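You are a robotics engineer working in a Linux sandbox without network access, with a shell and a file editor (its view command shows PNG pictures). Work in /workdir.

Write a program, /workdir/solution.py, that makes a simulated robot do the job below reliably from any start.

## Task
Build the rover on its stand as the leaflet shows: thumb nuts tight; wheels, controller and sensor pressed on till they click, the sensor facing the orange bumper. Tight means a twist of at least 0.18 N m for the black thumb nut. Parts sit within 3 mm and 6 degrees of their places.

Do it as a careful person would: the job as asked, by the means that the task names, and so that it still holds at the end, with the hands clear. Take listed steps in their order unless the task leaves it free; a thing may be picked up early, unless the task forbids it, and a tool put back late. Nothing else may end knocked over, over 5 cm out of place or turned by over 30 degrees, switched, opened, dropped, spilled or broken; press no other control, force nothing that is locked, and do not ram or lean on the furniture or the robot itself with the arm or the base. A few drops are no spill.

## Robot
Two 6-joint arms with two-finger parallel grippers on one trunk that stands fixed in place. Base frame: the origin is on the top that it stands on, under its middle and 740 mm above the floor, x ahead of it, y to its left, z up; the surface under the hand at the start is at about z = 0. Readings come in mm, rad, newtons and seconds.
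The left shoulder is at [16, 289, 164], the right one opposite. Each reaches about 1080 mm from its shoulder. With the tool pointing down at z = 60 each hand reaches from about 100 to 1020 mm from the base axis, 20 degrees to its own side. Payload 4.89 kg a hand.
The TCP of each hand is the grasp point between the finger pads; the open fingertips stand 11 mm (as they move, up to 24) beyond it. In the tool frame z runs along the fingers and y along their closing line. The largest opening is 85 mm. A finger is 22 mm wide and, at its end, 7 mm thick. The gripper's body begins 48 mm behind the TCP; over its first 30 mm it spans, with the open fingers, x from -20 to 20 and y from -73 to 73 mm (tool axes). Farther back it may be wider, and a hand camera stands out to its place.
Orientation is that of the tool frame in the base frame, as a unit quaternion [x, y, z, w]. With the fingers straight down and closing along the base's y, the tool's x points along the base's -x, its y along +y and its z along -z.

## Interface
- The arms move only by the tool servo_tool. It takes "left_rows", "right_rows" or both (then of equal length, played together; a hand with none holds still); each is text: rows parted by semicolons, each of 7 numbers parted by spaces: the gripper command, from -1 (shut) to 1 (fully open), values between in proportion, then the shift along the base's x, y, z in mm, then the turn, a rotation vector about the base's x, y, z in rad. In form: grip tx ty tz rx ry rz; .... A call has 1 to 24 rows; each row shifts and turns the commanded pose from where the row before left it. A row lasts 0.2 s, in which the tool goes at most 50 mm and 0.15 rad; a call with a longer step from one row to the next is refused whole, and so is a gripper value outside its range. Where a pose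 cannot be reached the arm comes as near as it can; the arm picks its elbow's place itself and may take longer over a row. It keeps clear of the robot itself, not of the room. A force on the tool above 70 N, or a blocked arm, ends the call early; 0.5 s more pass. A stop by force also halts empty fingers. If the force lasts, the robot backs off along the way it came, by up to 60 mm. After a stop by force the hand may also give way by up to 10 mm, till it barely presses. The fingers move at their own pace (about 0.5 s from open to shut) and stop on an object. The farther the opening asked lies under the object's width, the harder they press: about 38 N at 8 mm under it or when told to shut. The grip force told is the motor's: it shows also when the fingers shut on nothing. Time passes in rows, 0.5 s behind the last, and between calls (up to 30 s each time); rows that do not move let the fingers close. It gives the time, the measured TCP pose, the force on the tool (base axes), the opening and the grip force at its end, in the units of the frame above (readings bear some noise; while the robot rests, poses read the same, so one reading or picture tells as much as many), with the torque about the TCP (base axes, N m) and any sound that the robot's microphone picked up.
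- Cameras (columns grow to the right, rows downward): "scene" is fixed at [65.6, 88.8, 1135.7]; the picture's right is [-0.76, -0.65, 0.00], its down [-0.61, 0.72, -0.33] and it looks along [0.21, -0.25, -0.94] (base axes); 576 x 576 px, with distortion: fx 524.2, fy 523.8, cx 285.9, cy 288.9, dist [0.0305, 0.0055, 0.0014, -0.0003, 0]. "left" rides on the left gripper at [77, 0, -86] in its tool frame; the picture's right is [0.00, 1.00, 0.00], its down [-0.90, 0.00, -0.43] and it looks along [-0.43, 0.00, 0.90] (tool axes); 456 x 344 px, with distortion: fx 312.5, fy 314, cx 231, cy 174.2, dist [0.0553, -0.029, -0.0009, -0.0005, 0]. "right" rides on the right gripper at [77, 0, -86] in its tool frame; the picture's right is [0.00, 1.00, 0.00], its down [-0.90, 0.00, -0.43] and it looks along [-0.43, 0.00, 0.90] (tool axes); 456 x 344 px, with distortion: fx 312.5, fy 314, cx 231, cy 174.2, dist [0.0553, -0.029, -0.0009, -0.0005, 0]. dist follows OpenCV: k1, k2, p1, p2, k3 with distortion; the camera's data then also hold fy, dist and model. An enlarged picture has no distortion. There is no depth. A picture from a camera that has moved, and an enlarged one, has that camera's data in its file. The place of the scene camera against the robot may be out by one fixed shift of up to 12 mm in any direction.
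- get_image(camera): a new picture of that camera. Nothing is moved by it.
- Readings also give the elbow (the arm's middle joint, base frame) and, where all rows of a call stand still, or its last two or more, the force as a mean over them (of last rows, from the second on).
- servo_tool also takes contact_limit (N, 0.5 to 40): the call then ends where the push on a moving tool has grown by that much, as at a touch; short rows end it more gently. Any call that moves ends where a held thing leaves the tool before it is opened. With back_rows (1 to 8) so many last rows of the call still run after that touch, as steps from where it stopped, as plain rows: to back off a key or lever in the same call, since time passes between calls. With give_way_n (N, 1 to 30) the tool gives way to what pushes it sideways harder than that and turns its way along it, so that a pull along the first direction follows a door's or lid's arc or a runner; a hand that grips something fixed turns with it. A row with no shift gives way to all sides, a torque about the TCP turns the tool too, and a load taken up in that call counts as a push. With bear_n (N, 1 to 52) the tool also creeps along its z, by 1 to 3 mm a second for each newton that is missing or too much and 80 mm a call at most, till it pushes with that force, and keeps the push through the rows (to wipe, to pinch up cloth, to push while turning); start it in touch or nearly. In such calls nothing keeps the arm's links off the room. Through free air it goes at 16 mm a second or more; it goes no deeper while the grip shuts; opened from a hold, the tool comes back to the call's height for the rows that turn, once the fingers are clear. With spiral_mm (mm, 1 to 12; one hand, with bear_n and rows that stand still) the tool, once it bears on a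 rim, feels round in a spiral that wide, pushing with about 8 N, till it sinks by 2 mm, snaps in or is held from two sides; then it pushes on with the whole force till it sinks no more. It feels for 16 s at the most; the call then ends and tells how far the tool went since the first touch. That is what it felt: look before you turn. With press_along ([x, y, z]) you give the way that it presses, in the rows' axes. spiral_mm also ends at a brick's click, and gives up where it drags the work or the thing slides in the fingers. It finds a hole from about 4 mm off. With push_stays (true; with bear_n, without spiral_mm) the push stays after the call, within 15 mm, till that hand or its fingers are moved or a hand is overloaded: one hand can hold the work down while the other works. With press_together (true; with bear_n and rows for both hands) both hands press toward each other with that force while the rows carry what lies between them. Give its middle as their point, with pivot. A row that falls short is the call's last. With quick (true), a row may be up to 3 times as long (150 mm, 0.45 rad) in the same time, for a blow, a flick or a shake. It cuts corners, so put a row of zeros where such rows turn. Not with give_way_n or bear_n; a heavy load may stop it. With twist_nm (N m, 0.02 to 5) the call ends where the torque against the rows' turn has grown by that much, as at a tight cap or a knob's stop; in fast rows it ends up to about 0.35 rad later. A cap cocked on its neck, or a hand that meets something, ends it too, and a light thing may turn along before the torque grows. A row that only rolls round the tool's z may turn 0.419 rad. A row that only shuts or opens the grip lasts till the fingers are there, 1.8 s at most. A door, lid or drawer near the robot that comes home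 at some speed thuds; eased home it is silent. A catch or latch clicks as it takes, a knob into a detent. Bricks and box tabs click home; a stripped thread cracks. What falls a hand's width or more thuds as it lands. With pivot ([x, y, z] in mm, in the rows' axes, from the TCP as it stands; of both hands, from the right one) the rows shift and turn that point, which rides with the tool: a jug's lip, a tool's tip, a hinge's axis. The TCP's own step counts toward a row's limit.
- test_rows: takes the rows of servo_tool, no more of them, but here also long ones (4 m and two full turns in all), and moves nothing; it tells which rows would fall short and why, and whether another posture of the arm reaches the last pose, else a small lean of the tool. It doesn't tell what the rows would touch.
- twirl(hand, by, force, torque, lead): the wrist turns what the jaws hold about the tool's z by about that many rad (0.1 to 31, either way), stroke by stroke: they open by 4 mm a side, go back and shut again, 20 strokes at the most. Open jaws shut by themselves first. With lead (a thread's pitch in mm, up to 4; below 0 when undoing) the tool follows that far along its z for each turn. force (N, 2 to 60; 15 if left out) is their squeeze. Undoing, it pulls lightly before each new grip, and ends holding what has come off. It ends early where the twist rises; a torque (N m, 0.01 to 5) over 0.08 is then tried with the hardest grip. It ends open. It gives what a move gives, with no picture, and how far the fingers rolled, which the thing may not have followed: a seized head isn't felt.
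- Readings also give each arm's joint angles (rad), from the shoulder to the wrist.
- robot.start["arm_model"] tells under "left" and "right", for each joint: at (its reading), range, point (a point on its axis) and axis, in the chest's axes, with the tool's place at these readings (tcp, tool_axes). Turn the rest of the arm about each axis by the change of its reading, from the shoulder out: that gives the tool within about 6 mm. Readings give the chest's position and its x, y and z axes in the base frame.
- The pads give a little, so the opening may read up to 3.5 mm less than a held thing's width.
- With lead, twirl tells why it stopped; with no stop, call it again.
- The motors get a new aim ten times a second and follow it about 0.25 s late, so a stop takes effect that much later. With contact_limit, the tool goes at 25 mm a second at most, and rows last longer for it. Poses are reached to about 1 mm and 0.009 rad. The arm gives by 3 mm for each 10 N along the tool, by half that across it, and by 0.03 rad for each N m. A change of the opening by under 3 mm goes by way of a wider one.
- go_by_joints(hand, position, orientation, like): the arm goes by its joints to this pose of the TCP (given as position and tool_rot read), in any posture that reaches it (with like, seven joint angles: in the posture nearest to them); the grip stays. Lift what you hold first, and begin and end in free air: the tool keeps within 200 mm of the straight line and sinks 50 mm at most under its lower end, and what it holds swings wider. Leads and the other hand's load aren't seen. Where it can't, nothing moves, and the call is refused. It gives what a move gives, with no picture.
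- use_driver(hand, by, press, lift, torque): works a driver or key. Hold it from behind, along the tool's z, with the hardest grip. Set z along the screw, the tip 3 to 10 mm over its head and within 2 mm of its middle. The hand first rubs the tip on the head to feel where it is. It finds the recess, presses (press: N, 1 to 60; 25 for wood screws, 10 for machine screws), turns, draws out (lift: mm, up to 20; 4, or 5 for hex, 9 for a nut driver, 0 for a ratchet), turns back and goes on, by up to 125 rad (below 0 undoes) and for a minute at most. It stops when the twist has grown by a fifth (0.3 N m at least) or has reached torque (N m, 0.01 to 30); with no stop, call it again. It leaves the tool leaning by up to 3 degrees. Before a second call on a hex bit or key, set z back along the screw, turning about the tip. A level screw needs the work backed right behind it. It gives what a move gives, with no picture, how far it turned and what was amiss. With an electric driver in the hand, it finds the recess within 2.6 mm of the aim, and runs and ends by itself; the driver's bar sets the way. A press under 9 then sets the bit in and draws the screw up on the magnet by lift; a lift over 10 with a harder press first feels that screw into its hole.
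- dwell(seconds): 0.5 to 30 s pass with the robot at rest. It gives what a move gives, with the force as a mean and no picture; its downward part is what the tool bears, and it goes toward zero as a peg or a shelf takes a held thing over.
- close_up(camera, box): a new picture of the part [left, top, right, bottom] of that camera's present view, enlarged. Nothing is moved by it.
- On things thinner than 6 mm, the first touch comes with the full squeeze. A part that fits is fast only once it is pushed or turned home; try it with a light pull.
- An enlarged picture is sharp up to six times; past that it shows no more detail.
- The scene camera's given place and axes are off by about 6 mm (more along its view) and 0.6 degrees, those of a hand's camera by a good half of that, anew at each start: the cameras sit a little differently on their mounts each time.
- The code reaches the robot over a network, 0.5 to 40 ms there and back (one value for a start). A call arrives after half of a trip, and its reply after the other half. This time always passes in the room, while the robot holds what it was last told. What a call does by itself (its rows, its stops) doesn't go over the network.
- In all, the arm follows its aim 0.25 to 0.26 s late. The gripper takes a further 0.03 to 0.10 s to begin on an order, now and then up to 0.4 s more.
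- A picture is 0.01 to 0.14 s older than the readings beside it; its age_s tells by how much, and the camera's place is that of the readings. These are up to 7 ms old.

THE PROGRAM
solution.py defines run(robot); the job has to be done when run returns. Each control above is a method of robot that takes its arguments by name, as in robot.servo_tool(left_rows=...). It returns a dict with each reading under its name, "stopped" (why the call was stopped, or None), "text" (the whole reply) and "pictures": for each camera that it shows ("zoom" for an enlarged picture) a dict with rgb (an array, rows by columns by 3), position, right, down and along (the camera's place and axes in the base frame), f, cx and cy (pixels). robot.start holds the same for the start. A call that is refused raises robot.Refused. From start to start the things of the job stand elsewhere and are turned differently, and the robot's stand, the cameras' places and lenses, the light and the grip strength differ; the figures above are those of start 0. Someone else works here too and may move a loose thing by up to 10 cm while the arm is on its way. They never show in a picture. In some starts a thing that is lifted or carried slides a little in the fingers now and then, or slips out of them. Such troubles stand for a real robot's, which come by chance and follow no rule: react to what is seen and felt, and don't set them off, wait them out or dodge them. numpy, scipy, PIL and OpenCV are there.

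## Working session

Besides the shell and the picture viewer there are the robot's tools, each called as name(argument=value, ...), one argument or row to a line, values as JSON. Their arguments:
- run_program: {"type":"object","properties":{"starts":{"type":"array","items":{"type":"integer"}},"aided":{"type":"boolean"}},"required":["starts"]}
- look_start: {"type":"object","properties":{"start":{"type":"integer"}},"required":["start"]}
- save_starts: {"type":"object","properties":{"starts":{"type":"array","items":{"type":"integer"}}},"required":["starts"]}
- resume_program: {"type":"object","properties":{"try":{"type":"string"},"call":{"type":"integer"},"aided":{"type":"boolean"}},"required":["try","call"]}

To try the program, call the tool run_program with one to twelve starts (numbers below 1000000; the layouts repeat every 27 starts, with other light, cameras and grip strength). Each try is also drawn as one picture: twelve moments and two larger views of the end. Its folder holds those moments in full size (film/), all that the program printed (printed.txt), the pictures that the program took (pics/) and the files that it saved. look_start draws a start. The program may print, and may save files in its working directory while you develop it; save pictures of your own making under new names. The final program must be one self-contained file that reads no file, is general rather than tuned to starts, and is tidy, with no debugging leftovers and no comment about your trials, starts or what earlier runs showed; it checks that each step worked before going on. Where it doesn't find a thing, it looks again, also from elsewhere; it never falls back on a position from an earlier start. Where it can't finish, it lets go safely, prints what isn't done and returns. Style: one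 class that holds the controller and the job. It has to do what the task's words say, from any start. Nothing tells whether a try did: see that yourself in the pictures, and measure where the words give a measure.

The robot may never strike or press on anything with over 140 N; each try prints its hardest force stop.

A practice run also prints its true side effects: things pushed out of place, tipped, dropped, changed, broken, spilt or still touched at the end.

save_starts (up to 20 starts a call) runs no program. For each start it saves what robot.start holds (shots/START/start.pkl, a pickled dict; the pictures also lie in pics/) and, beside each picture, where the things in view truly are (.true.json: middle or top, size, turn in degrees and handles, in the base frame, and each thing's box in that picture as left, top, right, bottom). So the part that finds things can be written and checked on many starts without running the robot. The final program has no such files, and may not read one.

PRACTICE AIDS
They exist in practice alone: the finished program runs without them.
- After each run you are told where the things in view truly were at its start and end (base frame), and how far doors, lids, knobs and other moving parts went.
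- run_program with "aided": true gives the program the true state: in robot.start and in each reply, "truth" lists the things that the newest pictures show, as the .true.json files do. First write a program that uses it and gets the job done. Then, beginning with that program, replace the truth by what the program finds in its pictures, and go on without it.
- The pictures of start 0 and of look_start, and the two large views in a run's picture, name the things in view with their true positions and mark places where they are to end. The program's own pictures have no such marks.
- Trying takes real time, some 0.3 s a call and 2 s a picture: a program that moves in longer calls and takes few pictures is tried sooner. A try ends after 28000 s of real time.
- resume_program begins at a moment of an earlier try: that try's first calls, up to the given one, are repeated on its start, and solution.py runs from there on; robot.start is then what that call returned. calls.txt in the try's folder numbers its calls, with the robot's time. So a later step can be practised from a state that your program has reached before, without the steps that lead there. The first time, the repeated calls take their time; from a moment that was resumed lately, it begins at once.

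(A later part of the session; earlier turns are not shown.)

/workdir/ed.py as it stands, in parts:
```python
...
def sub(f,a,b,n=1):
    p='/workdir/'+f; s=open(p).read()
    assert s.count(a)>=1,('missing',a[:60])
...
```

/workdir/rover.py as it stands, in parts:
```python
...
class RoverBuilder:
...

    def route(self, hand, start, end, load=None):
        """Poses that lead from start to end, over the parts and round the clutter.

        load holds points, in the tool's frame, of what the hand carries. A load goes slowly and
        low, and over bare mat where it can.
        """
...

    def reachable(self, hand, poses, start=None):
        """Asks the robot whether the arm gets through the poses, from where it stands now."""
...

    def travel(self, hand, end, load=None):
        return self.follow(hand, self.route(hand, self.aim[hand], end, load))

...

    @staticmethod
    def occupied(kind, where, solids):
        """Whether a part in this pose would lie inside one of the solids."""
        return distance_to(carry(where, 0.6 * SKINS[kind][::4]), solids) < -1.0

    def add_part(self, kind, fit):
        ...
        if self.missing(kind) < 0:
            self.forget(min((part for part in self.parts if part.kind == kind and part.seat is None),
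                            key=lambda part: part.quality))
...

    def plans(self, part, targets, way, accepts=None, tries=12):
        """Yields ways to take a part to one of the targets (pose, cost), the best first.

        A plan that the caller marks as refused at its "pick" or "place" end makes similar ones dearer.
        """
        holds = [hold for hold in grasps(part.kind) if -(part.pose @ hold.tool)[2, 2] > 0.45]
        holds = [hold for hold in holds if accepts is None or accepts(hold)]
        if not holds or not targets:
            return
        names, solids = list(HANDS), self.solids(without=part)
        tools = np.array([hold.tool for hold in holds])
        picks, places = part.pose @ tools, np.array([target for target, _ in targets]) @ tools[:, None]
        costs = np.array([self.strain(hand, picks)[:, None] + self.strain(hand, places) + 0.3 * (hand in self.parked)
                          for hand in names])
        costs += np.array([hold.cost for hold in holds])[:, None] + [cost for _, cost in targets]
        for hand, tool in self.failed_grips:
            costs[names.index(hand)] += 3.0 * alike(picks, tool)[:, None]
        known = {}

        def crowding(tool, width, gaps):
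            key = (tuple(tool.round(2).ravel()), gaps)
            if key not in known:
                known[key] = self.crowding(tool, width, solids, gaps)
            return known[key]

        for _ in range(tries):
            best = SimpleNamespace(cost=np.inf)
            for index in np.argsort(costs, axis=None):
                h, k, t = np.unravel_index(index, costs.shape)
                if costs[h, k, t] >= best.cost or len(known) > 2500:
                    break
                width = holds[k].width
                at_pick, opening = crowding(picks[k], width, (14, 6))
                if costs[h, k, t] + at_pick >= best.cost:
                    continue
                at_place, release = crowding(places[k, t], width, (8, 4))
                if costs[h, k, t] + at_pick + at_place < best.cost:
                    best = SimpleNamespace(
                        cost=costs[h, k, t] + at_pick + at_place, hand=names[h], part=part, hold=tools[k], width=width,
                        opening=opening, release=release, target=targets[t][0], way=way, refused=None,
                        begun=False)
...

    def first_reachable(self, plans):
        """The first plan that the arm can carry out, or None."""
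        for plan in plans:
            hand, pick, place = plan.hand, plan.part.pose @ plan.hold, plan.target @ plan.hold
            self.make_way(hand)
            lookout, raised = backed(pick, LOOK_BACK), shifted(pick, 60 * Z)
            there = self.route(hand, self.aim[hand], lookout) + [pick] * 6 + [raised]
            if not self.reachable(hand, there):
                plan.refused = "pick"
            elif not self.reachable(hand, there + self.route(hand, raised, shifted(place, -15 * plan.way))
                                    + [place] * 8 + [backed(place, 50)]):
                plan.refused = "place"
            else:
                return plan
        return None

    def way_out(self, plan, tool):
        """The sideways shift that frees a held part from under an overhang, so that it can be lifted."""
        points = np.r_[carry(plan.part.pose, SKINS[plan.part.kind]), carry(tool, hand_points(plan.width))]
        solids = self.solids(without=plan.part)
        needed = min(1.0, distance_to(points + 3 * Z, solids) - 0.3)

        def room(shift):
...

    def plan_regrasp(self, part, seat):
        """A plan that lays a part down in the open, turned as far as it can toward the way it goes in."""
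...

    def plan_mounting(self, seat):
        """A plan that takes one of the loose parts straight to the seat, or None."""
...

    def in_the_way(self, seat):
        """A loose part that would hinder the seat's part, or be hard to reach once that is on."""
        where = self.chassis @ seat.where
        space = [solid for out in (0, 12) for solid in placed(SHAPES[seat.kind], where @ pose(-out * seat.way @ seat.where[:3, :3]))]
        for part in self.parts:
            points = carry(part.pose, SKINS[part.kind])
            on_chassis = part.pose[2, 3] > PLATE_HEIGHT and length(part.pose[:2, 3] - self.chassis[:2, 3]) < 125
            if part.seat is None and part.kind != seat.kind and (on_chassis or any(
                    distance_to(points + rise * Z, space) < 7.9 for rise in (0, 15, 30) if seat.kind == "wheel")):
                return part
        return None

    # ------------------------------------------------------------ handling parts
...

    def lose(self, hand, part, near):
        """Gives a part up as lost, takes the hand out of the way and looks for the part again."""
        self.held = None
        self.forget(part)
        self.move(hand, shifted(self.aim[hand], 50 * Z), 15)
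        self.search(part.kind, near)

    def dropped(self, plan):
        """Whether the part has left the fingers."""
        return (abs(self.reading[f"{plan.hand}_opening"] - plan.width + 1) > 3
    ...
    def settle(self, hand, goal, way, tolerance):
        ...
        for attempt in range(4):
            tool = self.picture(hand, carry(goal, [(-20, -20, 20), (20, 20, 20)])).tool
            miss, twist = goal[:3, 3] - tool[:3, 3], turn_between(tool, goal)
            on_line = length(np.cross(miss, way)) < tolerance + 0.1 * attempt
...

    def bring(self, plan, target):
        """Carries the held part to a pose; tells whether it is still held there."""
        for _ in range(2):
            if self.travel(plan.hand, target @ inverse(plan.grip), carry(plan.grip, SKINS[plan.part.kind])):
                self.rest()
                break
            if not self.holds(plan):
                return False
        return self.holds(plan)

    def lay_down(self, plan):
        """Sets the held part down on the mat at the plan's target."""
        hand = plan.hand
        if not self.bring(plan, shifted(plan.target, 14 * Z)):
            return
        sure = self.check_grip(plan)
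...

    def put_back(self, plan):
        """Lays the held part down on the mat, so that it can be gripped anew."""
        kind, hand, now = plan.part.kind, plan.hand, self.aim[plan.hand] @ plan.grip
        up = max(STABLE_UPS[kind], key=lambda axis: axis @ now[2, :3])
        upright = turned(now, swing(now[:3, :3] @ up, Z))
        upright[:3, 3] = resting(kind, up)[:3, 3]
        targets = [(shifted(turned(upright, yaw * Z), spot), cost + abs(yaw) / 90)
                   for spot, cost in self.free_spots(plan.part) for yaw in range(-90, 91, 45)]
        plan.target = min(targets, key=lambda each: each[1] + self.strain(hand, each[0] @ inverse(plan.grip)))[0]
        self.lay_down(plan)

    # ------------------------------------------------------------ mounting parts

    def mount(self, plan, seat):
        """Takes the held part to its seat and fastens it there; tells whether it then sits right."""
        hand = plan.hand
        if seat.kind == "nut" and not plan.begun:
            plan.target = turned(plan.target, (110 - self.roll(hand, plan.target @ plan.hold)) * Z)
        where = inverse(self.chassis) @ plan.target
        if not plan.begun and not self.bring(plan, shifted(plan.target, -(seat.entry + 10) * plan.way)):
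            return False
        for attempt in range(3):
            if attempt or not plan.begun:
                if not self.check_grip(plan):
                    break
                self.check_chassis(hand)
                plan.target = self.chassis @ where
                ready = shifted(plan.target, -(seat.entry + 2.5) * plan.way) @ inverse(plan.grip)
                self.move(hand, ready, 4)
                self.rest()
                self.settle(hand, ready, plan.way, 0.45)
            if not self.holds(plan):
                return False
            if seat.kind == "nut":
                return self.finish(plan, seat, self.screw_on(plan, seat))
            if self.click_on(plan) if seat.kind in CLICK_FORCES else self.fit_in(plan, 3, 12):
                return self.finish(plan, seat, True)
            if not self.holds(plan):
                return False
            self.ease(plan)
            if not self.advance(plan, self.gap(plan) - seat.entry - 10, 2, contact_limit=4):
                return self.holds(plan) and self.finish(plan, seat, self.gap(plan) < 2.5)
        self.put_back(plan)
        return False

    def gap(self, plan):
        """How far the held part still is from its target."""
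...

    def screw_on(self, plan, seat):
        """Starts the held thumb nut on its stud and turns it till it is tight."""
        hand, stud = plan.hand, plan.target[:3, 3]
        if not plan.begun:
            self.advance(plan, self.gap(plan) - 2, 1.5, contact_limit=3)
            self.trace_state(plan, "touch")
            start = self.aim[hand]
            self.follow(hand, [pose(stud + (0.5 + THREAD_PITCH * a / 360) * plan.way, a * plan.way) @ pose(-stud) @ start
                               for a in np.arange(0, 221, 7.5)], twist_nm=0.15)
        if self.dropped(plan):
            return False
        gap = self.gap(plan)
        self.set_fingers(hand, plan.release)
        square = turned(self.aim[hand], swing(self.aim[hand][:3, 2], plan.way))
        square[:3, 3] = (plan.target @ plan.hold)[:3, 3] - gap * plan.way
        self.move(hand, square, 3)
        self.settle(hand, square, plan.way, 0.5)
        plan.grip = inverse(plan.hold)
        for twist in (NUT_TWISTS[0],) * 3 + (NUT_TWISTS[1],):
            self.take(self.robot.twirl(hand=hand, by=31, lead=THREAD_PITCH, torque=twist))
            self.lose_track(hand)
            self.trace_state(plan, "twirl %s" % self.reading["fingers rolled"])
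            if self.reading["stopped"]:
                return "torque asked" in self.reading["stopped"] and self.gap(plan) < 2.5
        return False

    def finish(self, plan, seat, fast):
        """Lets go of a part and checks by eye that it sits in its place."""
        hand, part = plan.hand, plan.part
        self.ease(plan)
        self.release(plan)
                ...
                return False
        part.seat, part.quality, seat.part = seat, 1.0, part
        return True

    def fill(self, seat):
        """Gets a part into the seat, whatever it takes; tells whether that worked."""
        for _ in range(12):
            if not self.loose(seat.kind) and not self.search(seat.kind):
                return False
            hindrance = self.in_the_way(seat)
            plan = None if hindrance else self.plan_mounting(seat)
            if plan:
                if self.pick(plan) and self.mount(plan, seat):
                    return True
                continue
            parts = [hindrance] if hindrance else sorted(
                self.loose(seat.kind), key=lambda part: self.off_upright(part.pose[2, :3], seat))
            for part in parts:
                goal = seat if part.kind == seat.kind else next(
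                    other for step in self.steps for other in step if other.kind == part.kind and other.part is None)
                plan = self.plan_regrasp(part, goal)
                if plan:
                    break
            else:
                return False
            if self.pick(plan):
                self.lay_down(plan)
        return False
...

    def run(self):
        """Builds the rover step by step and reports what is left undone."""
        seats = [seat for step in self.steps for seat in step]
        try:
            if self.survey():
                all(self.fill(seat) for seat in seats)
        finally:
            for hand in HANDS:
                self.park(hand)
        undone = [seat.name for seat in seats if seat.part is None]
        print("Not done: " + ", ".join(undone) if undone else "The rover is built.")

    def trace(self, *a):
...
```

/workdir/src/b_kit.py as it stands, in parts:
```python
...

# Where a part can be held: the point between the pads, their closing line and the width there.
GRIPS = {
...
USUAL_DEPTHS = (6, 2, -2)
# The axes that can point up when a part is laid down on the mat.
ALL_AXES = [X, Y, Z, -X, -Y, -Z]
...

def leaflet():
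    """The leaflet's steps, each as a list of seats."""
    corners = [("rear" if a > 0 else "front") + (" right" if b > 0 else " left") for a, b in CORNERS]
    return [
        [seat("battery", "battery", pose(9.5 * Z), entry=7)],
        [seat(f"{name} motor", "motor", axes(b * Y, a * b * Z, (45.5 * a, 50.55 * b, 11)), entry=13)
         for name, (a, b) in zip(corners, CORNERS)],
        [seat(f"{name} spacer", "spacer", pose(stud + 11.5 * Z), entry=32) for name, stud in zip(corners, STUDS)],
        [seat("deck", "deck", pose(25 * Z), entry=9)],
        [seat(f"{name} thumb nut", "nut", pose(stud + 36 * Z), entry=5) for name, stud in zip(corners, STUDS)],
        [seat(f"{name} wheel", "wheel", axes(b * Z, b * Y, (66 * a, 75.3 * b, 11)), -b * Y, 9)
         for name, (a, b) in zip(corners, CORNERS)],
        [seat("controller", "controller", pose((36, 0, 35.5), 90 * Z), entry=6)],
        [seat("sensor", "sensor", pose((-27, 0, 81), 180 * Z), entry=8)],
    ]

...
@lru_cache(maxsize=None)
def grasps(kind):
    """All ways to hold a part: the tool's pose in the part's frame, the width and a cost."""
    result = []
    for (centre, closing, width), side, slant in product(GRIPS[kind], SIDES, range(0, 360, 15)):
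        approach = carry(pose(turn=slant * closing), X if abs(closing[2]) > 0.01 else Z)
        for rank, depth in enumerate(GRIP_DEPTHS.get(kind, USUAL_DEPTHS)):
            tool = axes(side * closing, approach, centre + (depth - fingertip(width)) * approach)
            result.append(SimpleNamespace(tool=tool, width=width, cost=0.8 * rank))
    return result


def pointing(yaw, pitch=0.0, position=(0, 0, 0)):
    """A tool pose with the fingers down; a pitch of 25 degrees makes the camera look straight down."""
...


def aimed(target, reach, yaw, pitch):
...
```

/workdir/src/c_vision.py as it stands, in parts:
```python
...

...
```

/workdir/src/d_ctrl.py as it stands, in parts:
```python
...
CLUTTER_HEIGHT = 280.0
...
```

```bash
cd /workdir; cat > tmp/e2.py <<'EOF'
from ed import *
D='src/d_ctrl.py'; E='src/e_job.py'; B='src/b_kit.py'
sub(D,'''CLUTTER_HEIGHT = 280.0
''','''# How far ahead and to the side parts are looked for, and how far the hands may go.
WORK_AREA = (620.0, 560.0)
HAND_LIMITS = (640.0, 660.0)
CLUTTER_HEIGHT = 280.0
''')
sub(D,'''        self.racks = []
''','''        self.lost = []
        self.racks = []
''')
sub(D,'''        return np.where((abs(roll) > 165) | (room < -35) | (lean > 62), np.inf, cost)''',
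'''        wrist = tools[..., :3, 3] - WRIST_LENGTH * tools[..., :3, 2]
        outside = (np.maximum(abs(wrist), abs(tools[..., :3, 3]))[..., :2] > HAND_LIMITS).any(-1)
        return np.where((abs(roll) > 165) | (room < -35) | (lean > 62) | outside, np.inf, cost)''')
sub(D,'''        if not empty:
            awkward += ndimage''','''        upright = np.tile(DOWN, GROUND.shape[:2] + (1, 1))
        upright[..., :3, 3] = GROUND + 150 * Z
        awkward += np.clip(20 - self.headroom(hand, upright), 0, 80) / 10
        if not empty:
            awkward += ndimage''')
func(D,'postures','''
    def postures(self, kind, ups, floor):
        """The poses in which a part may lie at the origin; a wheel may stand in a rack."""
        return [resting(kind, up, yaw, floor + (6 if kind == "wheel" and abs(up[2]) < 0.1 else 0))
                for up in ups for yaw in ((0,) if KINDS[kind].round and abs(up[2]) > 0.99 else range(0, 360, 15))]
''')
func(D,'identify','''
    def identify(self, view, kind, pixel, ups, floor=0.0):
        """Fits a part that lies flat near a pixel."""
        size, fits = max(4.0, KINDS[kind].radius / 6), [Fit(None)]
        postures = self.postures(kind, ups, floor)
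        for _, share, guess in best_matches(view, kind, pixel, postures, max(8, 0.9 * KINDS[kind].radius))[:3]:
            if share > 0.1:
                fits.append(fit_pose([view], SHAPES[kind], guess, (5, 5, 0.3, 0.3, 0.3, 10), (size, size, 2.5, 1.5, 1)))
        return max(fits, key=quality)
''')
func(D,'suspects','''
    def suspects(self, view, kind):
        """Yields the points at which a view shows a kind's paints where nothing known has them.

        With each comes the height of what lies under it.
        """
        paints = set(KINDS[kind].marks) | ({"plate", None} if "black" in KINDS[kind].marks else set())
        known = [solid for solid in self.solids() if solid.paint in paints and solid.half.max() > 3]
        eye, middle = view.camera[:3, 3], resting(kind, KINDS[kind].ups[0])[2, 3]
        for pixel in spot_marks(view, kind, cover(view, view.blockers + known))[:20]:
            way = rays(view, [pixel])
            floor = eye[2] + way[0, 2] * depths(self.bulk(), eye, way).min()
            floor = floor if floor > PLATE_HEIGHT - 3 else 0.0
            point = on_level(view, pixel, floor + middle)
            near_mat = ndimage.maximum_filter(self.ground_free, 21)[cells(point)] or floor > 0
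            if (near_mat and self.clutter[cells(point)] < 0 and (abs(point[:2]) < WORK_AREA).all() and way[0, 2] < 0
                    and min(length((point - base)[:2]) for base in [0 * Z, *self.bases.values()]) > 75):
                yield point, floor

    def weigh(self, hand, kind, point, floor):
        """Rates a suspect by one enlarged picture; gives the rating and where its middle seems to be."""
        view = self.picture(hand, point + length(SKINS[kind]).max() * np.array(ALL_AXES), 25)
        if view is None:
            return 0.0, point
        fit = self.identify(self.among_things(view), kind, project(view, point), STABLE_UPS[kind], floor)
        newly_there = floor > 0 or self.ground_free[cells(point)]
        return quality(fit) + 0.25 * newly_there, fit.pose[:3, 3] if quality(fit) > 0.45 else point
''')
sub(D,'''            best = costs.argmin()
            hand, tool = sides[best][0], sides[best][3]
''','''            best = costs.argmin()
            if costs[best] > 40:
                return
            hand, tool = sides[best][0], sides[best][3]
''')
sub(D,'''+ self.intrusion(carry(tool, hand_points(OPEN))) / 8 + 2 * (hand in self.parked)''',
      '''+ self.intrusion(carry(tool, hand_points(OPEN))) / 2 + 2 * (hand in self.parked)''')
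func(D,'examine','''
    def examine(self, kind, point):
        """Looks closely at a point from three sides for a part in any pose."""
        views, size = [], length(SKINS[kind]).max()
        for hand in self.look_round(point, 190 + size):
            self.rest()
            view = self.picture(hand, point + size * np.array(ALL_AXES), 26)
            views += [self.among_things(view)] if view else []
            if len(views) == 3:
                break
        fits = [fit for fit in locate(views, kind, point) if self.supported(kind, fit.pose)] if len(views) > 1 else []
        if fits:
            fit = likeliest(views, kind, fits[0])
            self.trace_locate(views, kind, fit)
            self.add_part(kind, fit._replace(pose=levelled(kind, fit.pose)))

    def supported(self, kind, where):
        """Whether a part in this pose would rest on the mat, in a rack or on something known."""
        points = carry(where, SKINS[kind])
        lowest = points[:, 2].min()
        return lowest > -2.5 and (lowest < (12 if kind == "wheel" else 2.5) or distance_to(points, self.solids()) < 2.5)
''')
func(D,'search','''
    def search(self, kind, near=None):
        """Looks for one more part of a kind, round a point first and then everywhere; tells whether one is found."""
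        def stations():
            if near is not None:
                yield from islice(self.look_round(near * (1, 1, 0) + 20 * Z, 330), 3)
            for hand in sorted(HANDS, key=lambda name: name in self.parked):
                yield from (hand for tool in self.lookouts(hand) if self.visit(hand, tool))
            yield from islice(self.look_round(self.chassis[:3, 3], 300), 6)

        def fresh(point):
            return all(length((point - other)[:2]) > 18 for other in tried)

        def found_among(rated):
            for _, point in sorted(rated, key=lambda each: -each[0]):
                if fresh(point):
                    tried.append(point)
                    self.examine(kind, point)
                    if self.missing(kind, SURE) < unsure:
                        return True
            return False

        tried, doubtful, missing, unsure = [], [], self.missing(kind), self.missing(kind, SURE)
        for hand in stations():
            leads = [lead for lead in self.suspects(self.picture(hand), kind) if fresh(lead[0])]
            if near is not None:
                leads.sort(key=lambda lead: length((lead[0] - near)[:2]))
            rated = [self.weigh(hand, kind, *lead) for lead in leads[:5]]
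            doubtful += rated
            if found_among([each for each in rated if each[0] > 0.75]):
                return True
        doubtful = sorted((each for each in doubtful if fresh(each[1])), key=lambda each: -each[0])
        return found_among(doubtful[:8]) or self.missing(kind) < missing

    def find_lost(self):
        """Looks for the parts that have fallen or were moved."""
        while self.lost:
            kind, near = self.lost.pop(0)
            if self.missing(kind):
                self.search(kind, near)
''')
func(D,'bulk','''
    def bulk(self, least=0.0, without=None):
        """The larger solids of the chassis and of the parts that were seen at least that well."""
        things = [solid for part in self.parts if part.quality >= least and part not in (without, self.held)
                  for solid in placed(SHAPES[part.kind], self.pose_of(part))]
        return [solid for solid in things + placed(CHASSIS + STAND, self.chassis) if solid.half.min() > 1.6]
''')
func(D,'add_part','''
    def add_part(self, kind, fit):
        """Takes a find in, unless something that is better known takes up its place."""
        part = Part(kind, fit.pose, quality(fit))
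        in_seat = any(self.begun(part, seat) for seat in self.seats if seat.kind == kind and seat.part is None)
        rivals = [other for other in self.parts
                  if other.seat is None and self.occupied(kind, fit.pose, placed(SHAPES[other.kind], other.pose))]
        if (part.quality < 0.55 or (self.occupied(kind, fit.pose, self.bulk(MOUNTED)) and not in_seat)
                or any(part.quality < min(SURE, other.quality) for other in rivals)):
            return
        for other in rivals:
            self.parts.remove(other)
            if other.quality >= SURE:
                self.lost.append((other.kind, other.pose[:3, 3]))
        self.parts.append(part)
        if self.missing(kind) < 0:
            self.parts.remove(min(self.loose(kind), key=lambda each: each.quality))
        if kind == "wheel" and 31 < fit.pose[2, 3] < 37 and abs(fit.pose[2, 2]) < 0.2:
            self.racks += placed(RACK, axes(unit(fit.pose[:3, 2] * (1, 1, 0)), Z, fit.pose[:3, 3] * (1, 1, 0)))
''')
func(D,'forget','')
sub(D,'''        for part in [part for part in self.parts if part.quality < SURE]:
            self.forget(part)
            self.examine(part.kind, part.pose[:3, 3])
''','''        unsure = [part for part in self.parts if part.quality < SURE]
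        self.parts = [part for part in self.parts if part.quality >= SURE]
        for part in unsure:
            self.examine(part.kind, part.pose[:3, 3])
''')
sub(D,'''            while self.missing(kind) and self.search(kind):
                pass
        return True''','''            while self.missing(kind, SURE) and self.search(kind):
                pass
        for part in self.parts:
            self.ground_free |= length((GROUND - part.pose[:3, 3])[..., :2]) < length(SKINS[part.kind]).max() + 10
        return True''')
sub(D,'''SURE = 0.74
''','''# How well a part must be seen to count as surely known; a mounted one ranks above all that is seen.
SURE, MOUNTED = 0.74, 2.0
''')
sub(D,'''        self.steps = leaflet()
''','''        self.seats = leaflet()
''')
sub(D,'''        things = [solid for part in self.parts if part is not without and part is not self.held
''','''        things = [solid for part in self.parts if part not in (without, self.held)
''')
sub(D,'''    def among_things(''','''    def true_pose(self, hand):
        """The tool's pose as the camera's data give it, which is finer than the reading."""
        return self.picture(hand, carry(self.aim[hand], [(-9, -9, 20), (9, 9, 20)])).tool

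    def among_things(''')
# kit
func(B,'leaflet','''
def leaflet():
    """The seats in the order of the leaflet's steps."""
    corners = [(("rear" if a > 0 else "front") + (" right" if b > 0 else " left"), a, b) for a, b in CORNERS]
    return [
        Seat("battery", "battery", pose(9.5 * Z), 7),
        *(Seat(f"{name} motor", "motor", axes(b * Y, a * b * Z, (45.5 * a, 50.55 * b, 11)), 13) for name, a, b in corners),
        *(Seat(f"{name} spacer", "spacer", pose((89 * a, 34 * b, 11.5)), 32) for name, a, b in corners),
        Seat("deck", "deck", pose(25 * Z), 9),
        *(Seat(f"{name} thumb nut", "nut", pose((89 * a, 34 * b, 36)), 5) for name, a, b in corners),
        *(Seat(f"{name} wheel", "wheel", axes(b * Z, b * Y, (66 * a, 75.3 * b, 11)), 9, -b * Y) for name, a, b in corners),
        Seat("controller", "controller", pose((36, 0, 35.5), 90 * Z), 6),
        Seat("sensor", "sensor", pose((-27, 0, 81), 180 * Z), 8),
    ]
''')
func(B,'seat','''
class Record(SimpleNamespace):
    """Named values that are equal only to themselves."""
    __eq__ = object.__eq__
''')
EOF
echo
```

```text
(no output)
```

```bash
cd /workdir; python3 - <<'EOF'
s=open('tmp/e2.py').read()
s=s[:s.index("# kit")]
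s=s.replace('''func(D,'bulk',\'\'\'
    def bulk(self, least=0.0, without=None):
        """The larger solids of the chassis and of the parts that were seen at least that well."""
        things = [solid for part in self.parts if part.quality >= least and part not in (without, self.held)
                  for solid in placed(SHAPES[part.kind], self.pose_of(part))]
        return [solid for solid in things + placed(CHASSIS + STAND, self.chassis) if solid.half.min() > 1.6]
\'\'\')
''','')
s=s.replace("part = Part(kind, fit.pose, quality(fit))","part = SimpleNamespace(kind=kind, pose=fit.pose, quality=quality(fit), seat=None)")
s=s.replace("self.parts.remove(other)","self.forget(other)").replace("self.parts.remove(min(","self.forget(min(").replace("func(D,'forget','')\n","")
a=s.index("sub(D,'''        things = [solid for part in self.parts if part is not without"); b=s.index("sub(D,'''    def among_things(")
s=s[:a]+s[b:]
s+='''
func(B,'leaflet',\'\'\'
def leaflet():
    """The seats in the order of the leaflet's steps."""
    corners = [(("rear" if a > 0 else "front") + (" right" if b > 0 else " left"), a, b) for a, b in CORNERS]
    return [
        seat("battery", "battery", pose(9.5 * Z), 7),
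        *(seat(f"{name} motor", "motor", axes(b * Y, a * b * Z, (45.5 * a, 50.55 * b, 11)), 13) for name, a, b in corners),
        *(seat(f"{name} spacer", "spacer", pose((89 * a, 34 * b, 11.5)), 32) for name, a, b in corners),
        seat("deck", "deck", pose(25 * Z), 9),
        *(seat(f"{name} thumb nut", "nut", pose((89 * a, 34 * b, 36)), 5) for name, a, b in corners),
        *(seat(f"{name} wheel", "wheel", axes(b * Z, b * Y, (66 * a, 75.3 * b, 11)), 9, -b * Y) for name, a, b in corners),
        seat("controller", "controller", pose((36, 0, 35.5), 90 * Z), 6),
        seat("sensor", "sensor", pose((-27, 0, 81), 180 * Z), 8),
    ]
\'\'\')
sub(B,'def seat(name, kind, where, way=-Z, entry=8.0):','def seat(name, kind, where, entry, way=-Z):')
'''
open('tmp/e2.py','w').write(s)
EOF
PYTHONPATH=. python3 tmp/e2.py
cat > tmp/e3.py <<'EOF'
from ed import *
D='src/d_ctrl.py'; E='src/e_job.py'; B='src/b_kit.py'; V='src/c_vision.py'
s=open('/workdir/'+B).read()
a=s.index('# Where a part can be held'); b=s.index('# The axes that can point up')
s=s[:a]+'''# Where a part can be held: the point between the pads, their closing line, the width there and
# half the size of the patch that they can touch.
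GRIPS = {
    "battery": [((0, 0, 0), Y, 37, (31, 0, 6.5)), ((0, 0, 0), X, 68, (0, 15, 6.5)), ((0, 0, 0), Z, 19, (31, 15, 0))],
    "motor": [((0, 0, 0), X, 63, (0, 6, 6)), ((13, -4, 0), Z, 22, (15, 4, 0))]
    + [((-17, 0, 0), np.roll(heading(a), 1), 18.7, (8, 0, 0)) for a in (0, 20, 90, 160)],
    "spacer": [((0, 0, 0), heading(a), 15, (0, 0, 11)) for a in range(0, 180, 15)],
    "deck": [((-27, 0, 18), X, 22, (0, 10, 16)), ((-27, 0, 18), Y, 22, (10, 0, 16))],
    "nut": [((0, 0, 3), heading(a), 26, (0, 0, 4.5)) for a in range(0, 180, 15)],
    "wheel": [((0, 0, z), heading(a), 56, (0, 0, 2.5)) for a in range(0, 180, 15) for z in (3.5, -3.5)],
    "controller": [((0, 0, 0), Y, 40, (27, 0, 7.5)), ((0, 0, 0), X, 56, (0, 19, 7.5)), ((0, 0, 0), Z, 17, (27, 19, 0))],
    "sensor": [((0, 0, 2), Y, 46, (10, 0, 11)), ((0, 0, 0), Z, 28, (10, 22, 0))],
}
# How far the fingertips may go past that point, the firmest hold first.
GRIP_DEPTHS = {"wheel": (12, 7, 2), "sensor": (8, 4, 0)}
USUAL_DEPTHS = (6, 2, -2)
'''+s[b:]
open('/workdir/'+B,'w').write(s)
func(B,'grasps','''
def grasps(kind):
    """All ways to hold a part: the tool's pose in the part's frame, the width and a cost.

    Slanted fingers can also take it by a corner of their pads, which keeps them off the mat.
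    """
    result, grid = [], np.array(list(product(np.linspace(-1, 1, 9), repeat=3)))
    for (centre, closing, width, patch), side, slant in product(GRIPS[kind], SIDES, range(0, 360, 15)):
        approach = carry(pose(turn=slant * closing), X if abs(closing[2]) > 0.01 else Z)
        places = [(depth, 0, 0.8 * rank) for rank, depth in enumerate(GRIP_DEPTHS.get(kind, USUAL_DEPTHS))]
        places += [(2.5, 7.5 * corner, 2.0) for corner in SIDES if slant % 90]
        for depth, aside, cost in places:
            tips = axes(side * closing, approach, centre) @ pose((aside, 0, depth))
            touched = carry(inverse(tips), centre + grid * patch)
            touched = touched[(abs(touched[:, 0]) < 10.3) & (touched[:, 2] < -0.7)]
            if len(touched) and length(np.ptp(touched, axis=0)) > 3.5:
                result.append(SimpleNamespace(tool=backed(tips, fingertip(width)), width=width, cost=cost))
    return result
''')
sub(V,'''def match(view,''','''def levelled(kind, where):
    """The pose made exact if the part lies nearly flat."""
    if KINDS[kind].round and abs(where[2, 2]) < 0.9:
        where = where @ pose(turn=np.degrees(np.arctan2(where[2, 1], where[2, 0])) * Z)
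    for up in STABLE_UPS[kind]:
        if angle(where[2, :3], up) < 3:
            where, sunk = turned(where, swing(where[:3, :3] @ up, Z)), resting(kind, up)[2, 3] - where[2, 3]
            return shifted(where, sunk * (abs(sunk) < 2) * Z)
    return where


def match(view,''')
func(E,'plans','''
    def plans(self, part, targets, way, accepts=None, tries=12):
        """Yields ways to take a part to one of the targets (pose, cost), the best first.

        A plan that the caller marks as refused at its "pick" or "place" end makes similar ones dearer.
        """
        holds = [hold for hold in grasps(part.kind) if -(part.pose @ hold.tool)[2, 2] > 0.45]
        holds = [hold for hold in holds if accepts is None or accepts(hold)]
        if not holds or not targets:
            return
        names, solids = list(HANDS), self.solids(without=part)
        tools = np.array([hold.tool for hold in holds])
        picks, places = part.pose @ tools, np.array([target for target, _ in targets]) @ tools[:, None]
        costs = np.array([self.strain(hand, picks)[:, None] + self.strain(hand, places) + 0.3 * (hand in self.parked)
                          for hand in names])
        costs += np.array([hold.cost for hold in holds])[:, None] + [cost for _, cost in targets]
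        corners = np.array([[(11 * a, b * (hold.width / 2 + 9), fingertip(hold.width), 1) for a, b in CORNERS]
                            for hold in holds])
        costs[:, np.einsum("ktj,kcj->ktc", places[:, :, 2], corners).min(2) < 0.5] = np.inf
        for hand, tool in self.failed_grips:
            costs[names.index(hand)] += 3.0 * alike(picks, tool)[:, None]
        known = {}

        def crowding(tool, width, gaps):
            key = (np.round(tool * 100).astype(int).tobytes(), gaps)
            if key not in known:
                known[key] = self.crowding(tool, width, solids, gaps)
            return known[key]

        for _ in range(tries):
            best, least = SimpleNamespace(cost=np.inf), costs.min(2)
            for h, k in zip(*np.unravel_index(least.argsort(axis=None), least.shape)):
                if least[h, k] >= best.cost or len(known) > 8000:
                    break
                at_pick, opening = crowding(picks[k], holds[k].width, (14, 6))
                for t in costs[h, k].argsort():
                    if costs[h, k, t] + at_pick >= best.cost:
                        break
                    at_place, release = crowding(places[k, t], holds[k].width, (8, 4))
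                    if costs[h, k, t] + at_pick + at_place < best.cost:
                        best = SimpleNamespace(
                            cost=costs[h, k, t] + at_pick + at_place, hand=names[h], part=part, hold=tools[k],
                            grip=inverse(tools[k]), width=holds[k].width, opening=opening, release=release,
                            target=targets[t][0], way=way, refused=None, begun=False)
            if best.cost == np.inf:
                return
            yield best
            ends = picks[:, None] if best.refused == "pick" else places
            bad = (part.pose if best.refused == "pick" else best.target) @ best.hold
            costs[names.index(best.hand)] += 0.3 + 4.0 * alike(ends, bad)
''')
func(E,'first_reachable','''
    def first_reachable(self, plans):
        """The first plan that the arm can carry out, or None."""
        for plan in plans:
            hand, pick, place = plan.hand, plan.part.pose @ plan.hold, plan.target @ plan.hold
            self.make_way(hand)
            lookout, raised = backed(pick, LOOK_BACK), shifted(pick, 10 * Z)
            there = self.route(hand, self.aim[hand], lookout) + [pick] * 6 + [raised]
            if not self.reachable(hand, there):
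                plan.refused = "pick"
            elif any(self.reachable(hand, there[::3] + route + [place] * 6 + [backed(place, 50)])
                     for route in self.carrying_routes(plan, raised, shifted(place, -15 * plan.way))):
                return plan
            else:
                plan.refused = "place"
        return None

    def carrying_routes(self, plan, start, end):
        """Yields a route over bare mat and then a direct one."""
        for direct in (False, True):
            yield self.route(plan.hand, start, end, carry(plan.grip, SKINS[plan.part.kind]), direct)
''')
sub(D,'def route(self, hand, start, end, load=None):','def route(self, hand, start, end, load=None, direct=True):')
sub(D,'''A load goes slowly and
        low, and over bare mat where it can.''','''A load goes slowly and
        low. Unless it is direct, the route keeps to bare mat where it can.''')
sub(D,'''        if not empty:
            awkward += ndimage.maximum''','''        if not direct:
            awkward += ndimage.maximum''')
sub(D,'''    def travel(self, hand, end, load=None):
        return self.follow(hand, self.route(hand, self.aim[hand], end, load))''','''    def travel(self, hand, end):
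        return self.follow(hand, self.route(hand, self.aim[hand], end))''')
sub(D,'def reachable(self, hand, poses, start=None):','def reachable(self, hand, poses):')
func(E,'in_the_way','''
    def in_the_way(self, seat):
        """A loose part that lies on the chassis, or that would hinder the seat's part."""
        where, way = self.chassis @ seat.where, self.chassis[:3, :3] @ seat.way
        space = [solid for out in (0, 12) for solid in placed(SHAPES[seat.kind], shifted(where, -out * way))]
        for part in (part for part in self.parts if part.seat is None):
            points = carry(part.pose, SKINS[part.kind])
            on_chassis = part.pose[2, 3] > PLATE_HEIGHT and length(part.pose[:2, 3] - self.chassis[:2, 3]) < 125
            if on_chassis or any(distance_to(points + rise * Z, space) < 7.9 for rise in (0, 15, 30) if seat.kind == "wheel"):
                return part
        return None
''')
func(E,'plan_mounting','''
    def plan_mounting(self, seat, parts):
        """A plan that takes one of the parts straight to the seat, or None."""
        targets = [(target, 0.0) for target in same_poses(seat.kind, self.chassis @ seat.where)]
        accepts = (lambda hold: hold.tool[2, 2] < -0.999) if seat.kind == "nut" else None
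        way = self.chassis[:3, :3] @ seat.way
        for part in parts:
            if self.begun(part, seat):
                plan = self.first_reachable(self.plans(part, [(self.begun(part, seat)[1], 0.0)], way, accepts))
                if plan:
                    plan.begun = True
                return plan
        options = [next(self.plans(part, targets, way, accepts), None) for part in parts]
        for option in sorted(filter(None, options), key=lambda plan: plan.cost):
            plan = self.first_reachable(self.plans(option.part, targets, way, accepts))
            if plan:
                return plan
        return None

    def plan_clearing(self, parts):
        """A plan that lays one of the parts down in the open, or else one that lies close to them."""
        def nearness(other):
            return min(length(other.pose[:3, 3] - part.pose[:3, 3]) for part in parts)

        neighbours = [other for other in self.parts if other.seat is None and 0 < nearness(other) < 120]
        for part in sorted(parts, key=lambda each: self.off_upright(each.kind, each.pose[2, :3])) + sorted(neighbours, key=nearness):
            plan = self.plan_regrasp(part)
            if plan:
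                return plan
        return None
''')
func(E,'plan_regrasp','''
    def plan_regrasp(self, part):
        """A plan that lays a part down in the open, turned as far as it can toward the way it goes in."""
        targets = [(shifted(resting(part.kind, up, yaw), spot), cost + self.off_upright(part.kind, up) / 8)
                   for spot, cost in self.free_spots(part) for up in STABLE_UPS[part.kind] for yaw in range(0, 360, 30)]
        return self.first_reachable(self.plans(part, targets, -Z))
''')
sub(E,'''    @staticmethod
    def off_upright(up, seat):
        """How far a part with this axis pointing up has to be tipped to go into the seat."""
        return min(angle(up, target[2, :3]) for target in same_poses(seat.kind, seat.where))
''','''    def off_upright(self, kind, up):
        """How far a part with this axis pointing up has to be tipped to go into the next seat of its kind."""
        seat = next(seat for seat in self.seats if seat.kind == kind and seat.part is None)
        return min(angle(up, target[2, :3]) for target in same_poses(kind, seat.where))
''')
func(E,'lose','''
    def lose(self, hand, part, near):
        """Gives a part up as lost, takes the hand out of the way and looks for the part again."""
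        self.held = None
        self.forget(part)
        self.lost.append((part.kind, near))
        self.move(hand, shifted(self.aim[hand], 50 * Z), 15)
        self.find_lost()
''')
sub(E,'''            tool = self.picture(hand, carry(goal, [(-20, -20, 20), (20, 20, 20)])).tool
''','''            tool = self.true_pose(hand)
''')
func(E,'bring','''
    def bring(self, plan, target):
        """Carries the held part to a pose; tells whether it got there."""
        hand, end = plan.hand, target @ inverse(plan.grip)
        for _ in range(2):
            route = next((route for route in self.carrying_routes(plan, self.aim[hand], end)
                          if self.reachable(hand, route)), None)
            arrived = route is not None and self.follow(hand, route)
            self.rest()
            if not self.holds(plan):
                return False
            if arrived:
                return True
        return False
''')
func(E,'lay_down','''
    def lay_down(self, plan, target):
        """Sets the held part down on the mat; tells whether the hand is then empty."""
        hand = plan.hand
        if not self.bring(plan, shifted(target, 14 * Z)):
            return self.held is None
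        sure = self.check_grip(plan)
        above = shifted(target, 6 * Z) @ inverse(plan.grip)
        if self.move(hand, above, 4, contact_limit=5):
            self.move(hand, shifted(above, -7.5 * Z), 2, contact_limit=4)
        self.release(plan)
        plan.part.pose = target
        if not sure:
            self.lose(hand, plan.part, target[:3, 3])
        return True
''')
func(E,'put_back','''
    def put_back(self, plan):
        """Lays the held part down on the mat, so that it can be gripped anew."""
        kind, hand, now = plan.part.kind, plan.hand, self.aim[plan.hand] @ plan.grip
        up = max(STABLE_UPS[kind], key=lambda axis: axis @ now[2, :3])
        upright = turned(now, swing(now[:3, :3] @ up, Z))
        upright[:3, 3] = resting(kind, up)[:3, 3]
        targets = [(shifted(turned(upright, yaw * Z), spot), cost + abs(yaw) / 90)
                   for spot, cost in self.free_spots(plan.part) for yaw in range(-90, 91, 45)]
        targets.sort(key=lambda each: each[1] + self.strain(hand, each[0] @ inverse(plan.grip)))
        if not any(self.lay_down(plan, target) for target, _ in targets[:8]):
            self.let_go(hand)
            self.lose(hand, plan.part, self.aim[hand][:3, 3])

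    def let_go(self, hand):
        """Lowers what the hand holds till it touches something, and opens the fingers."""
        self.move(hand, shifted(self.aim[hand], -self.aim[hand][2, 3] * Z), 5, contact_limit=5)
        self.set_fingers(hand, min(self.reading[f"{hand}_opening"] + 8, OPEN))
        self.held = None
        self.withdraw(hand, 70)
''')
func(E,'mount','''
    def mount(self, plan, seat):
        """Takes the held part to its seat and fastens it there; tells whether it then sits right."""
        hand = plan.hand
        if seat.kind == "nut" and not plan.begun:
            plan.target = turned(plan.target, (100 - self.roll(hand, plan.target @ plan.hold)) * Z)
        where = inverse(self.chassis) @ plan.target
        if not plan.begun and not self.bring(plan, shifted(plan.target, -(seat.entry + 10) * plan.way)):
            self.failed_grips.append((hand, plan.part.pose @ plan.hold))
            return False
        for attempt in range(3):
            if attempt or not plan.begun:
                if not self.check_grip(plan):
                    break
                self.check_chassis(hand)
                plan.target = self.chassis @ where
                ready = shifted(plan.target, -(seat.entry + 2.5) * plan.way) @ inverse(plan.grip)
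                self.move(hand, ready, 4)
                self.rest()
                self.settle(hand, ready, plan.way, 0.45)
            if not self.holds(plan):
                return False
            if seat.kind == "nut":
                return self.finish(plan, seat, self.screw_on(plan, seat))
            if self.click_on(plan) if seat.kind in CLICK_FORCES else self.fit_in(plan, 3, 12):
                return self.finish(plan, seat, True)
            if not self.holds(plan):
                return False
            self.ease(plan)
            if not self.advance(plan, self.gap(plan) - seat.entry - 10, 2, contact_limit=4):
                return self.holds(plan) and self.finish(plan, seat, self.gap(plan) < 2.5)
        return False
''')
func(E,'screw_on','''
    def screw_on(self, plan, seat):
        """Starts the held thumb nut on its stud and turns it till it is tight."""
        hand, stud = plan.hand, plan.target[:3, 3]
        if not plan.begun:
            self.advance(plan, self.gap(plan) - seat.entry, 1.5, contact_limit=8)
            self.trace_state(plan, "touch")
            turns = [pose(stud, 8.4 * row * plan.way) @ pose(-stud) @ self.aim[hand] for row in range(1, 25)]
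            self.follow(hand, [self.aim[hand]], bear_n=5)
            self.trace_state(plan, "bear")
            self.follow(hand, turns, bear_n=5, twist_nm=0.15)
            self.lose_track(hand)
            self.trace_state(plan, "started")
        if self.dropped(plan):
            return False
        gap = np.clip(self.gap(plan), 0, seat.entry)
        self.set_fingers(hand, plan.release)
        square = turned(self.true_pose(hand), swing(self.aim[hand][:3, 2], plan.way))
        square[:3, 3] = (plan.target @ plan.hold)[:3, 3] - gap * plan.way
        self.move(hand, square, 3)
        self.settle(hand, square, plan.way, 0.5)
        for twist in (NUT_TWISTS[0],) * 3 + (NUT_TWISTS[1],):
            self.take(self.robot.twirl(hand=hand, by=31, lead=THREAD_PITCH, torque=twist))
            self.lose_track(hand)
            gap -= THREAD_PITCH * self.reading["fingers rolled"] / (2 * np.pi)
            self.trace_state(plan, "twirl %s" % self.reading["fingers rolled"])
            if self.reading["stopped"]:
                return "torque asked" in self.reading["stopped"] and gap < 2
        return False
''')
sub(E,'''part.seat, part.quality, seat.part = seat, 1.0, part''','''part.seat, part.quality, seat.part = seat, MOUNTED, part''')
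func(E,'fill','''
    def fill(self, seat):
        """Gets a part into the seat, turning it over or clearing others away if need be; tells whether that worked."""
        for _ in range(16):
            if not self.loose(seat.kind) and not self.search(seat.kind):
                return False
            self.find_lost()
            hindrance = self.in_the_way(seat)
            parts = [hindrance] if hindrance else self.loose(seat.kind)
            plan = self.plan_mounting(seat, [part for part in parts if part.kind == seat.kind])
            if plan:
                if self.pick(plan) and self.mount(plan, seat):
                    return True
            else:
                plan = self.plan_clearing(parts)
                if plan is None:
                    return False
                if self.pick(plan):
                    self.lay_down(plan, plan.target)
            if self.held is not None:
                self.put_back(plan)
        return False
''')
func(E,'run','''
    def run(self):
        """Builds the rover step by step and reports what is left undone."""
        try:
            if self.survey():
                all(self.fill(seat) for seat in self.seats)
        finally:
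            for hand in HANDS:
                self.park(hand)
        undone = [seat.name for seat in self.seats if seat.part is None]
        print("Not done: " + ", ".join(undone) if undone else "The rover is built.")
''')
EOF
PYTHONPATH=. python3 tmp/e3.py; ./build.sh; python3 -c "
from rover import *
import time
for k in GRIPS:
    t=time.time(); print(k,len(grasps(k)),round(time.time()-t,1))"; grep -n "@lru_cache" -A1 src/b_kit.py
```

```text
battery 672 0.1
motor 1264 0.1
spacer 2448 0.3
deck 448 0.0
nut 2112 0.3
wheel 5376 0.6
controller 672 0.1
sensor 448 0.0
165:@lru_cache(maxsize=None)
166-def hand_points(opening):
--
173:@lru_cache(maxsize=None)
174-def grasps(kind):
```

```bash
cd /workdir; cat > t13.py <<'EOF'
from dv import *
ims=[]
for f in ['021_start3/loc74','021_start3/loc101','021_start3/loc162','021_start8/loc77']:
    views,kind,old=pickle.load(open('runs/'+f+'.pkl','rb'))
    st=pickle.load(open('runs/'+f.split('/')[0]+'/survey.pkl','rb'))
    for v in views:
        sh=[s._replace(paint='p%d'%i) for i,s in enumerate(STAND)]
        v=v._replace(blockers=placed(CHASSIS[:2],st['chassis']))
        ims.append(overlay(v._replace(rgb=v.rgb*1.5),[(sh,st['chassis'])],1,str(carry(inverse(st['chassis']),v.camera[:3,3]).round())))
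mont(ims,'tmp/m.png',4,260)
EOF
python3 t13.py
```

```text
(no output)
```

View /workdir/tmp/m.png

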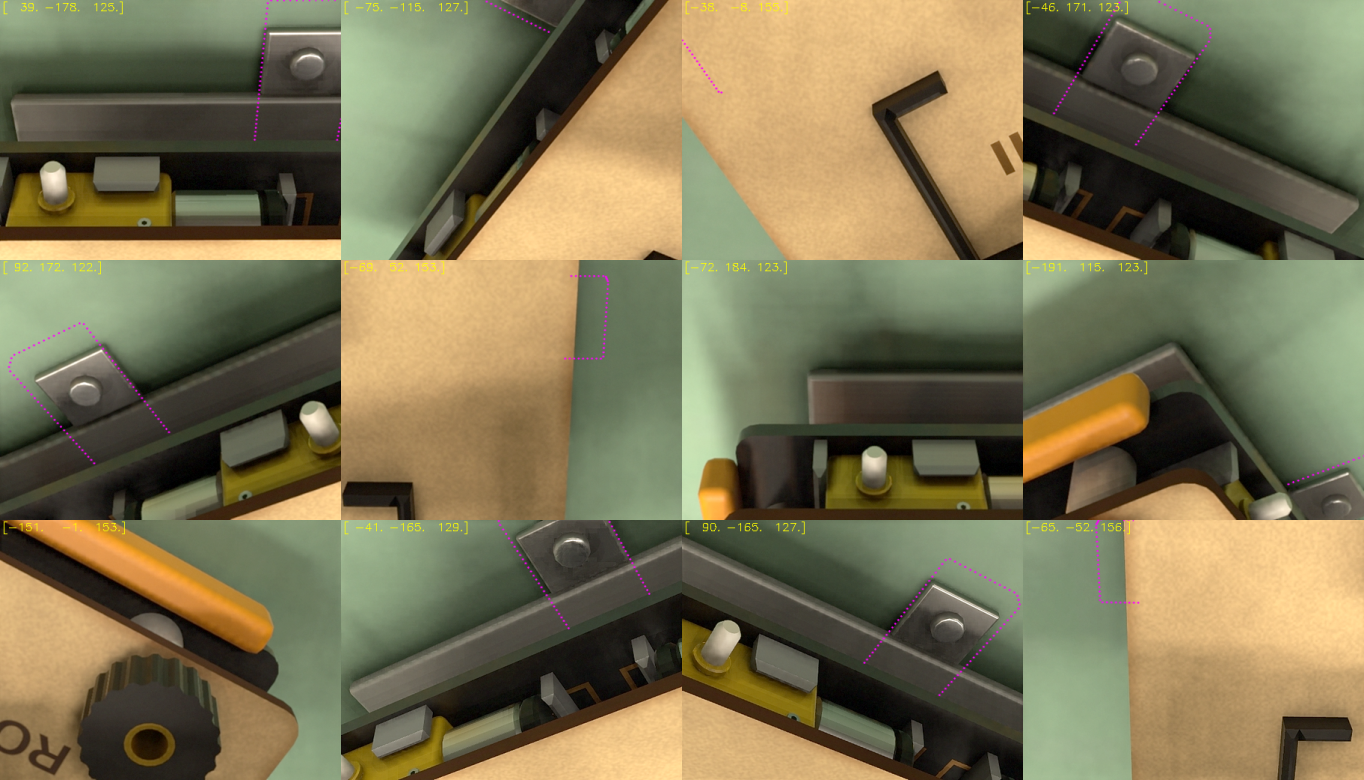

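```bash
cd /workdir; cat > t13.py <<'EOF'
from dv import *
ims=[]; items=[]
for f in ['021_start3/loc74','021_start3/loc101','021_start3/loc162','021_start8/loc77']:
    views,kind,old=pickle.load(open('runs/'+f+'.pkl','rb'))
    st=pickle.load(open('runs/'+f.split('/')[0]+'/survey.pkl','rb'))
    items+=[(v._replace(blockers=placed(CHASSIS[:2]+[box((0,0,25),(200,130,4))],st['chassis'])),st['chassis']) for v in views]
# triangulate marked corners
def tri(obs):
    A=np.zeros((3,3)); b=np.zeros(3)
    for k,(u,w),flip in obs:
        v,C=items[k]; px=np.array([(u-341*(k%4)),(w-260*(k//4))])*v.rgb.shape[0]/260
        d=rays(v,px)@C[:3,:3]*flip; e=carry(inverse(C),v.camera[:3,3])*flip
        M=np.eye(3)-np.outer(d,d); A+=M; b+=M@e
    return np.linalg.solve(A,b).round(1)
f=lambda k:np.array([1,1,1])
print('corner',tri([(3,(1357,197),np.array([-1,1,1])),(6,(809,372),np.array([-1,1,1])),(7,(1176,344),np.array([-1,1,1]))]))
print('corner',tri([(0,(13,96),np.array([1,-1,1])),(6,(809,372),np.array([-1,1,1])),(7,(1176,344),np.array([-1,1,1]))]))
print('bolt',tri([(3,(1139,70),f(0)),(4,(84,391),f(0))]),tri([(9,(571,551),f(0)),(10,(947,629),f(0))]))
print('lug',tri([(3,(1117,22),f(0)),(4,(37,380),np.array([-1,1,1]))]),tri([(3,(1194,58),f(0)),(4,(104,349),np.array([-1,1,1]))]),tri([(3,(1117,22),f(0)),(4,(37,380),f(0))]))
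sh=[box((0,0,-40),(160,110,8),'a'),box((0,0,-42.5),(24,146,3),'b')]
for v,C in items: ims.append(overlay(v._replace(rgb=v.rgb*1.5),[(sh,C)],1,''))
mont([ims[k] for k in (0,3,4,6,7,9,10)],'tmp/m.png',4,200)
EOF
python3 t13.py
```

```text
corner [ 72.  111.   49.3]
corner [ 83.7  49.5 -41.4]
bolt [  0.9  61.5 -39.4] [  0.1 -62.  -39.6]
lug [-21.  100.9   7.9] [  85.9  -56.1 -248.1] [-10.2  70.  -42.5]
```

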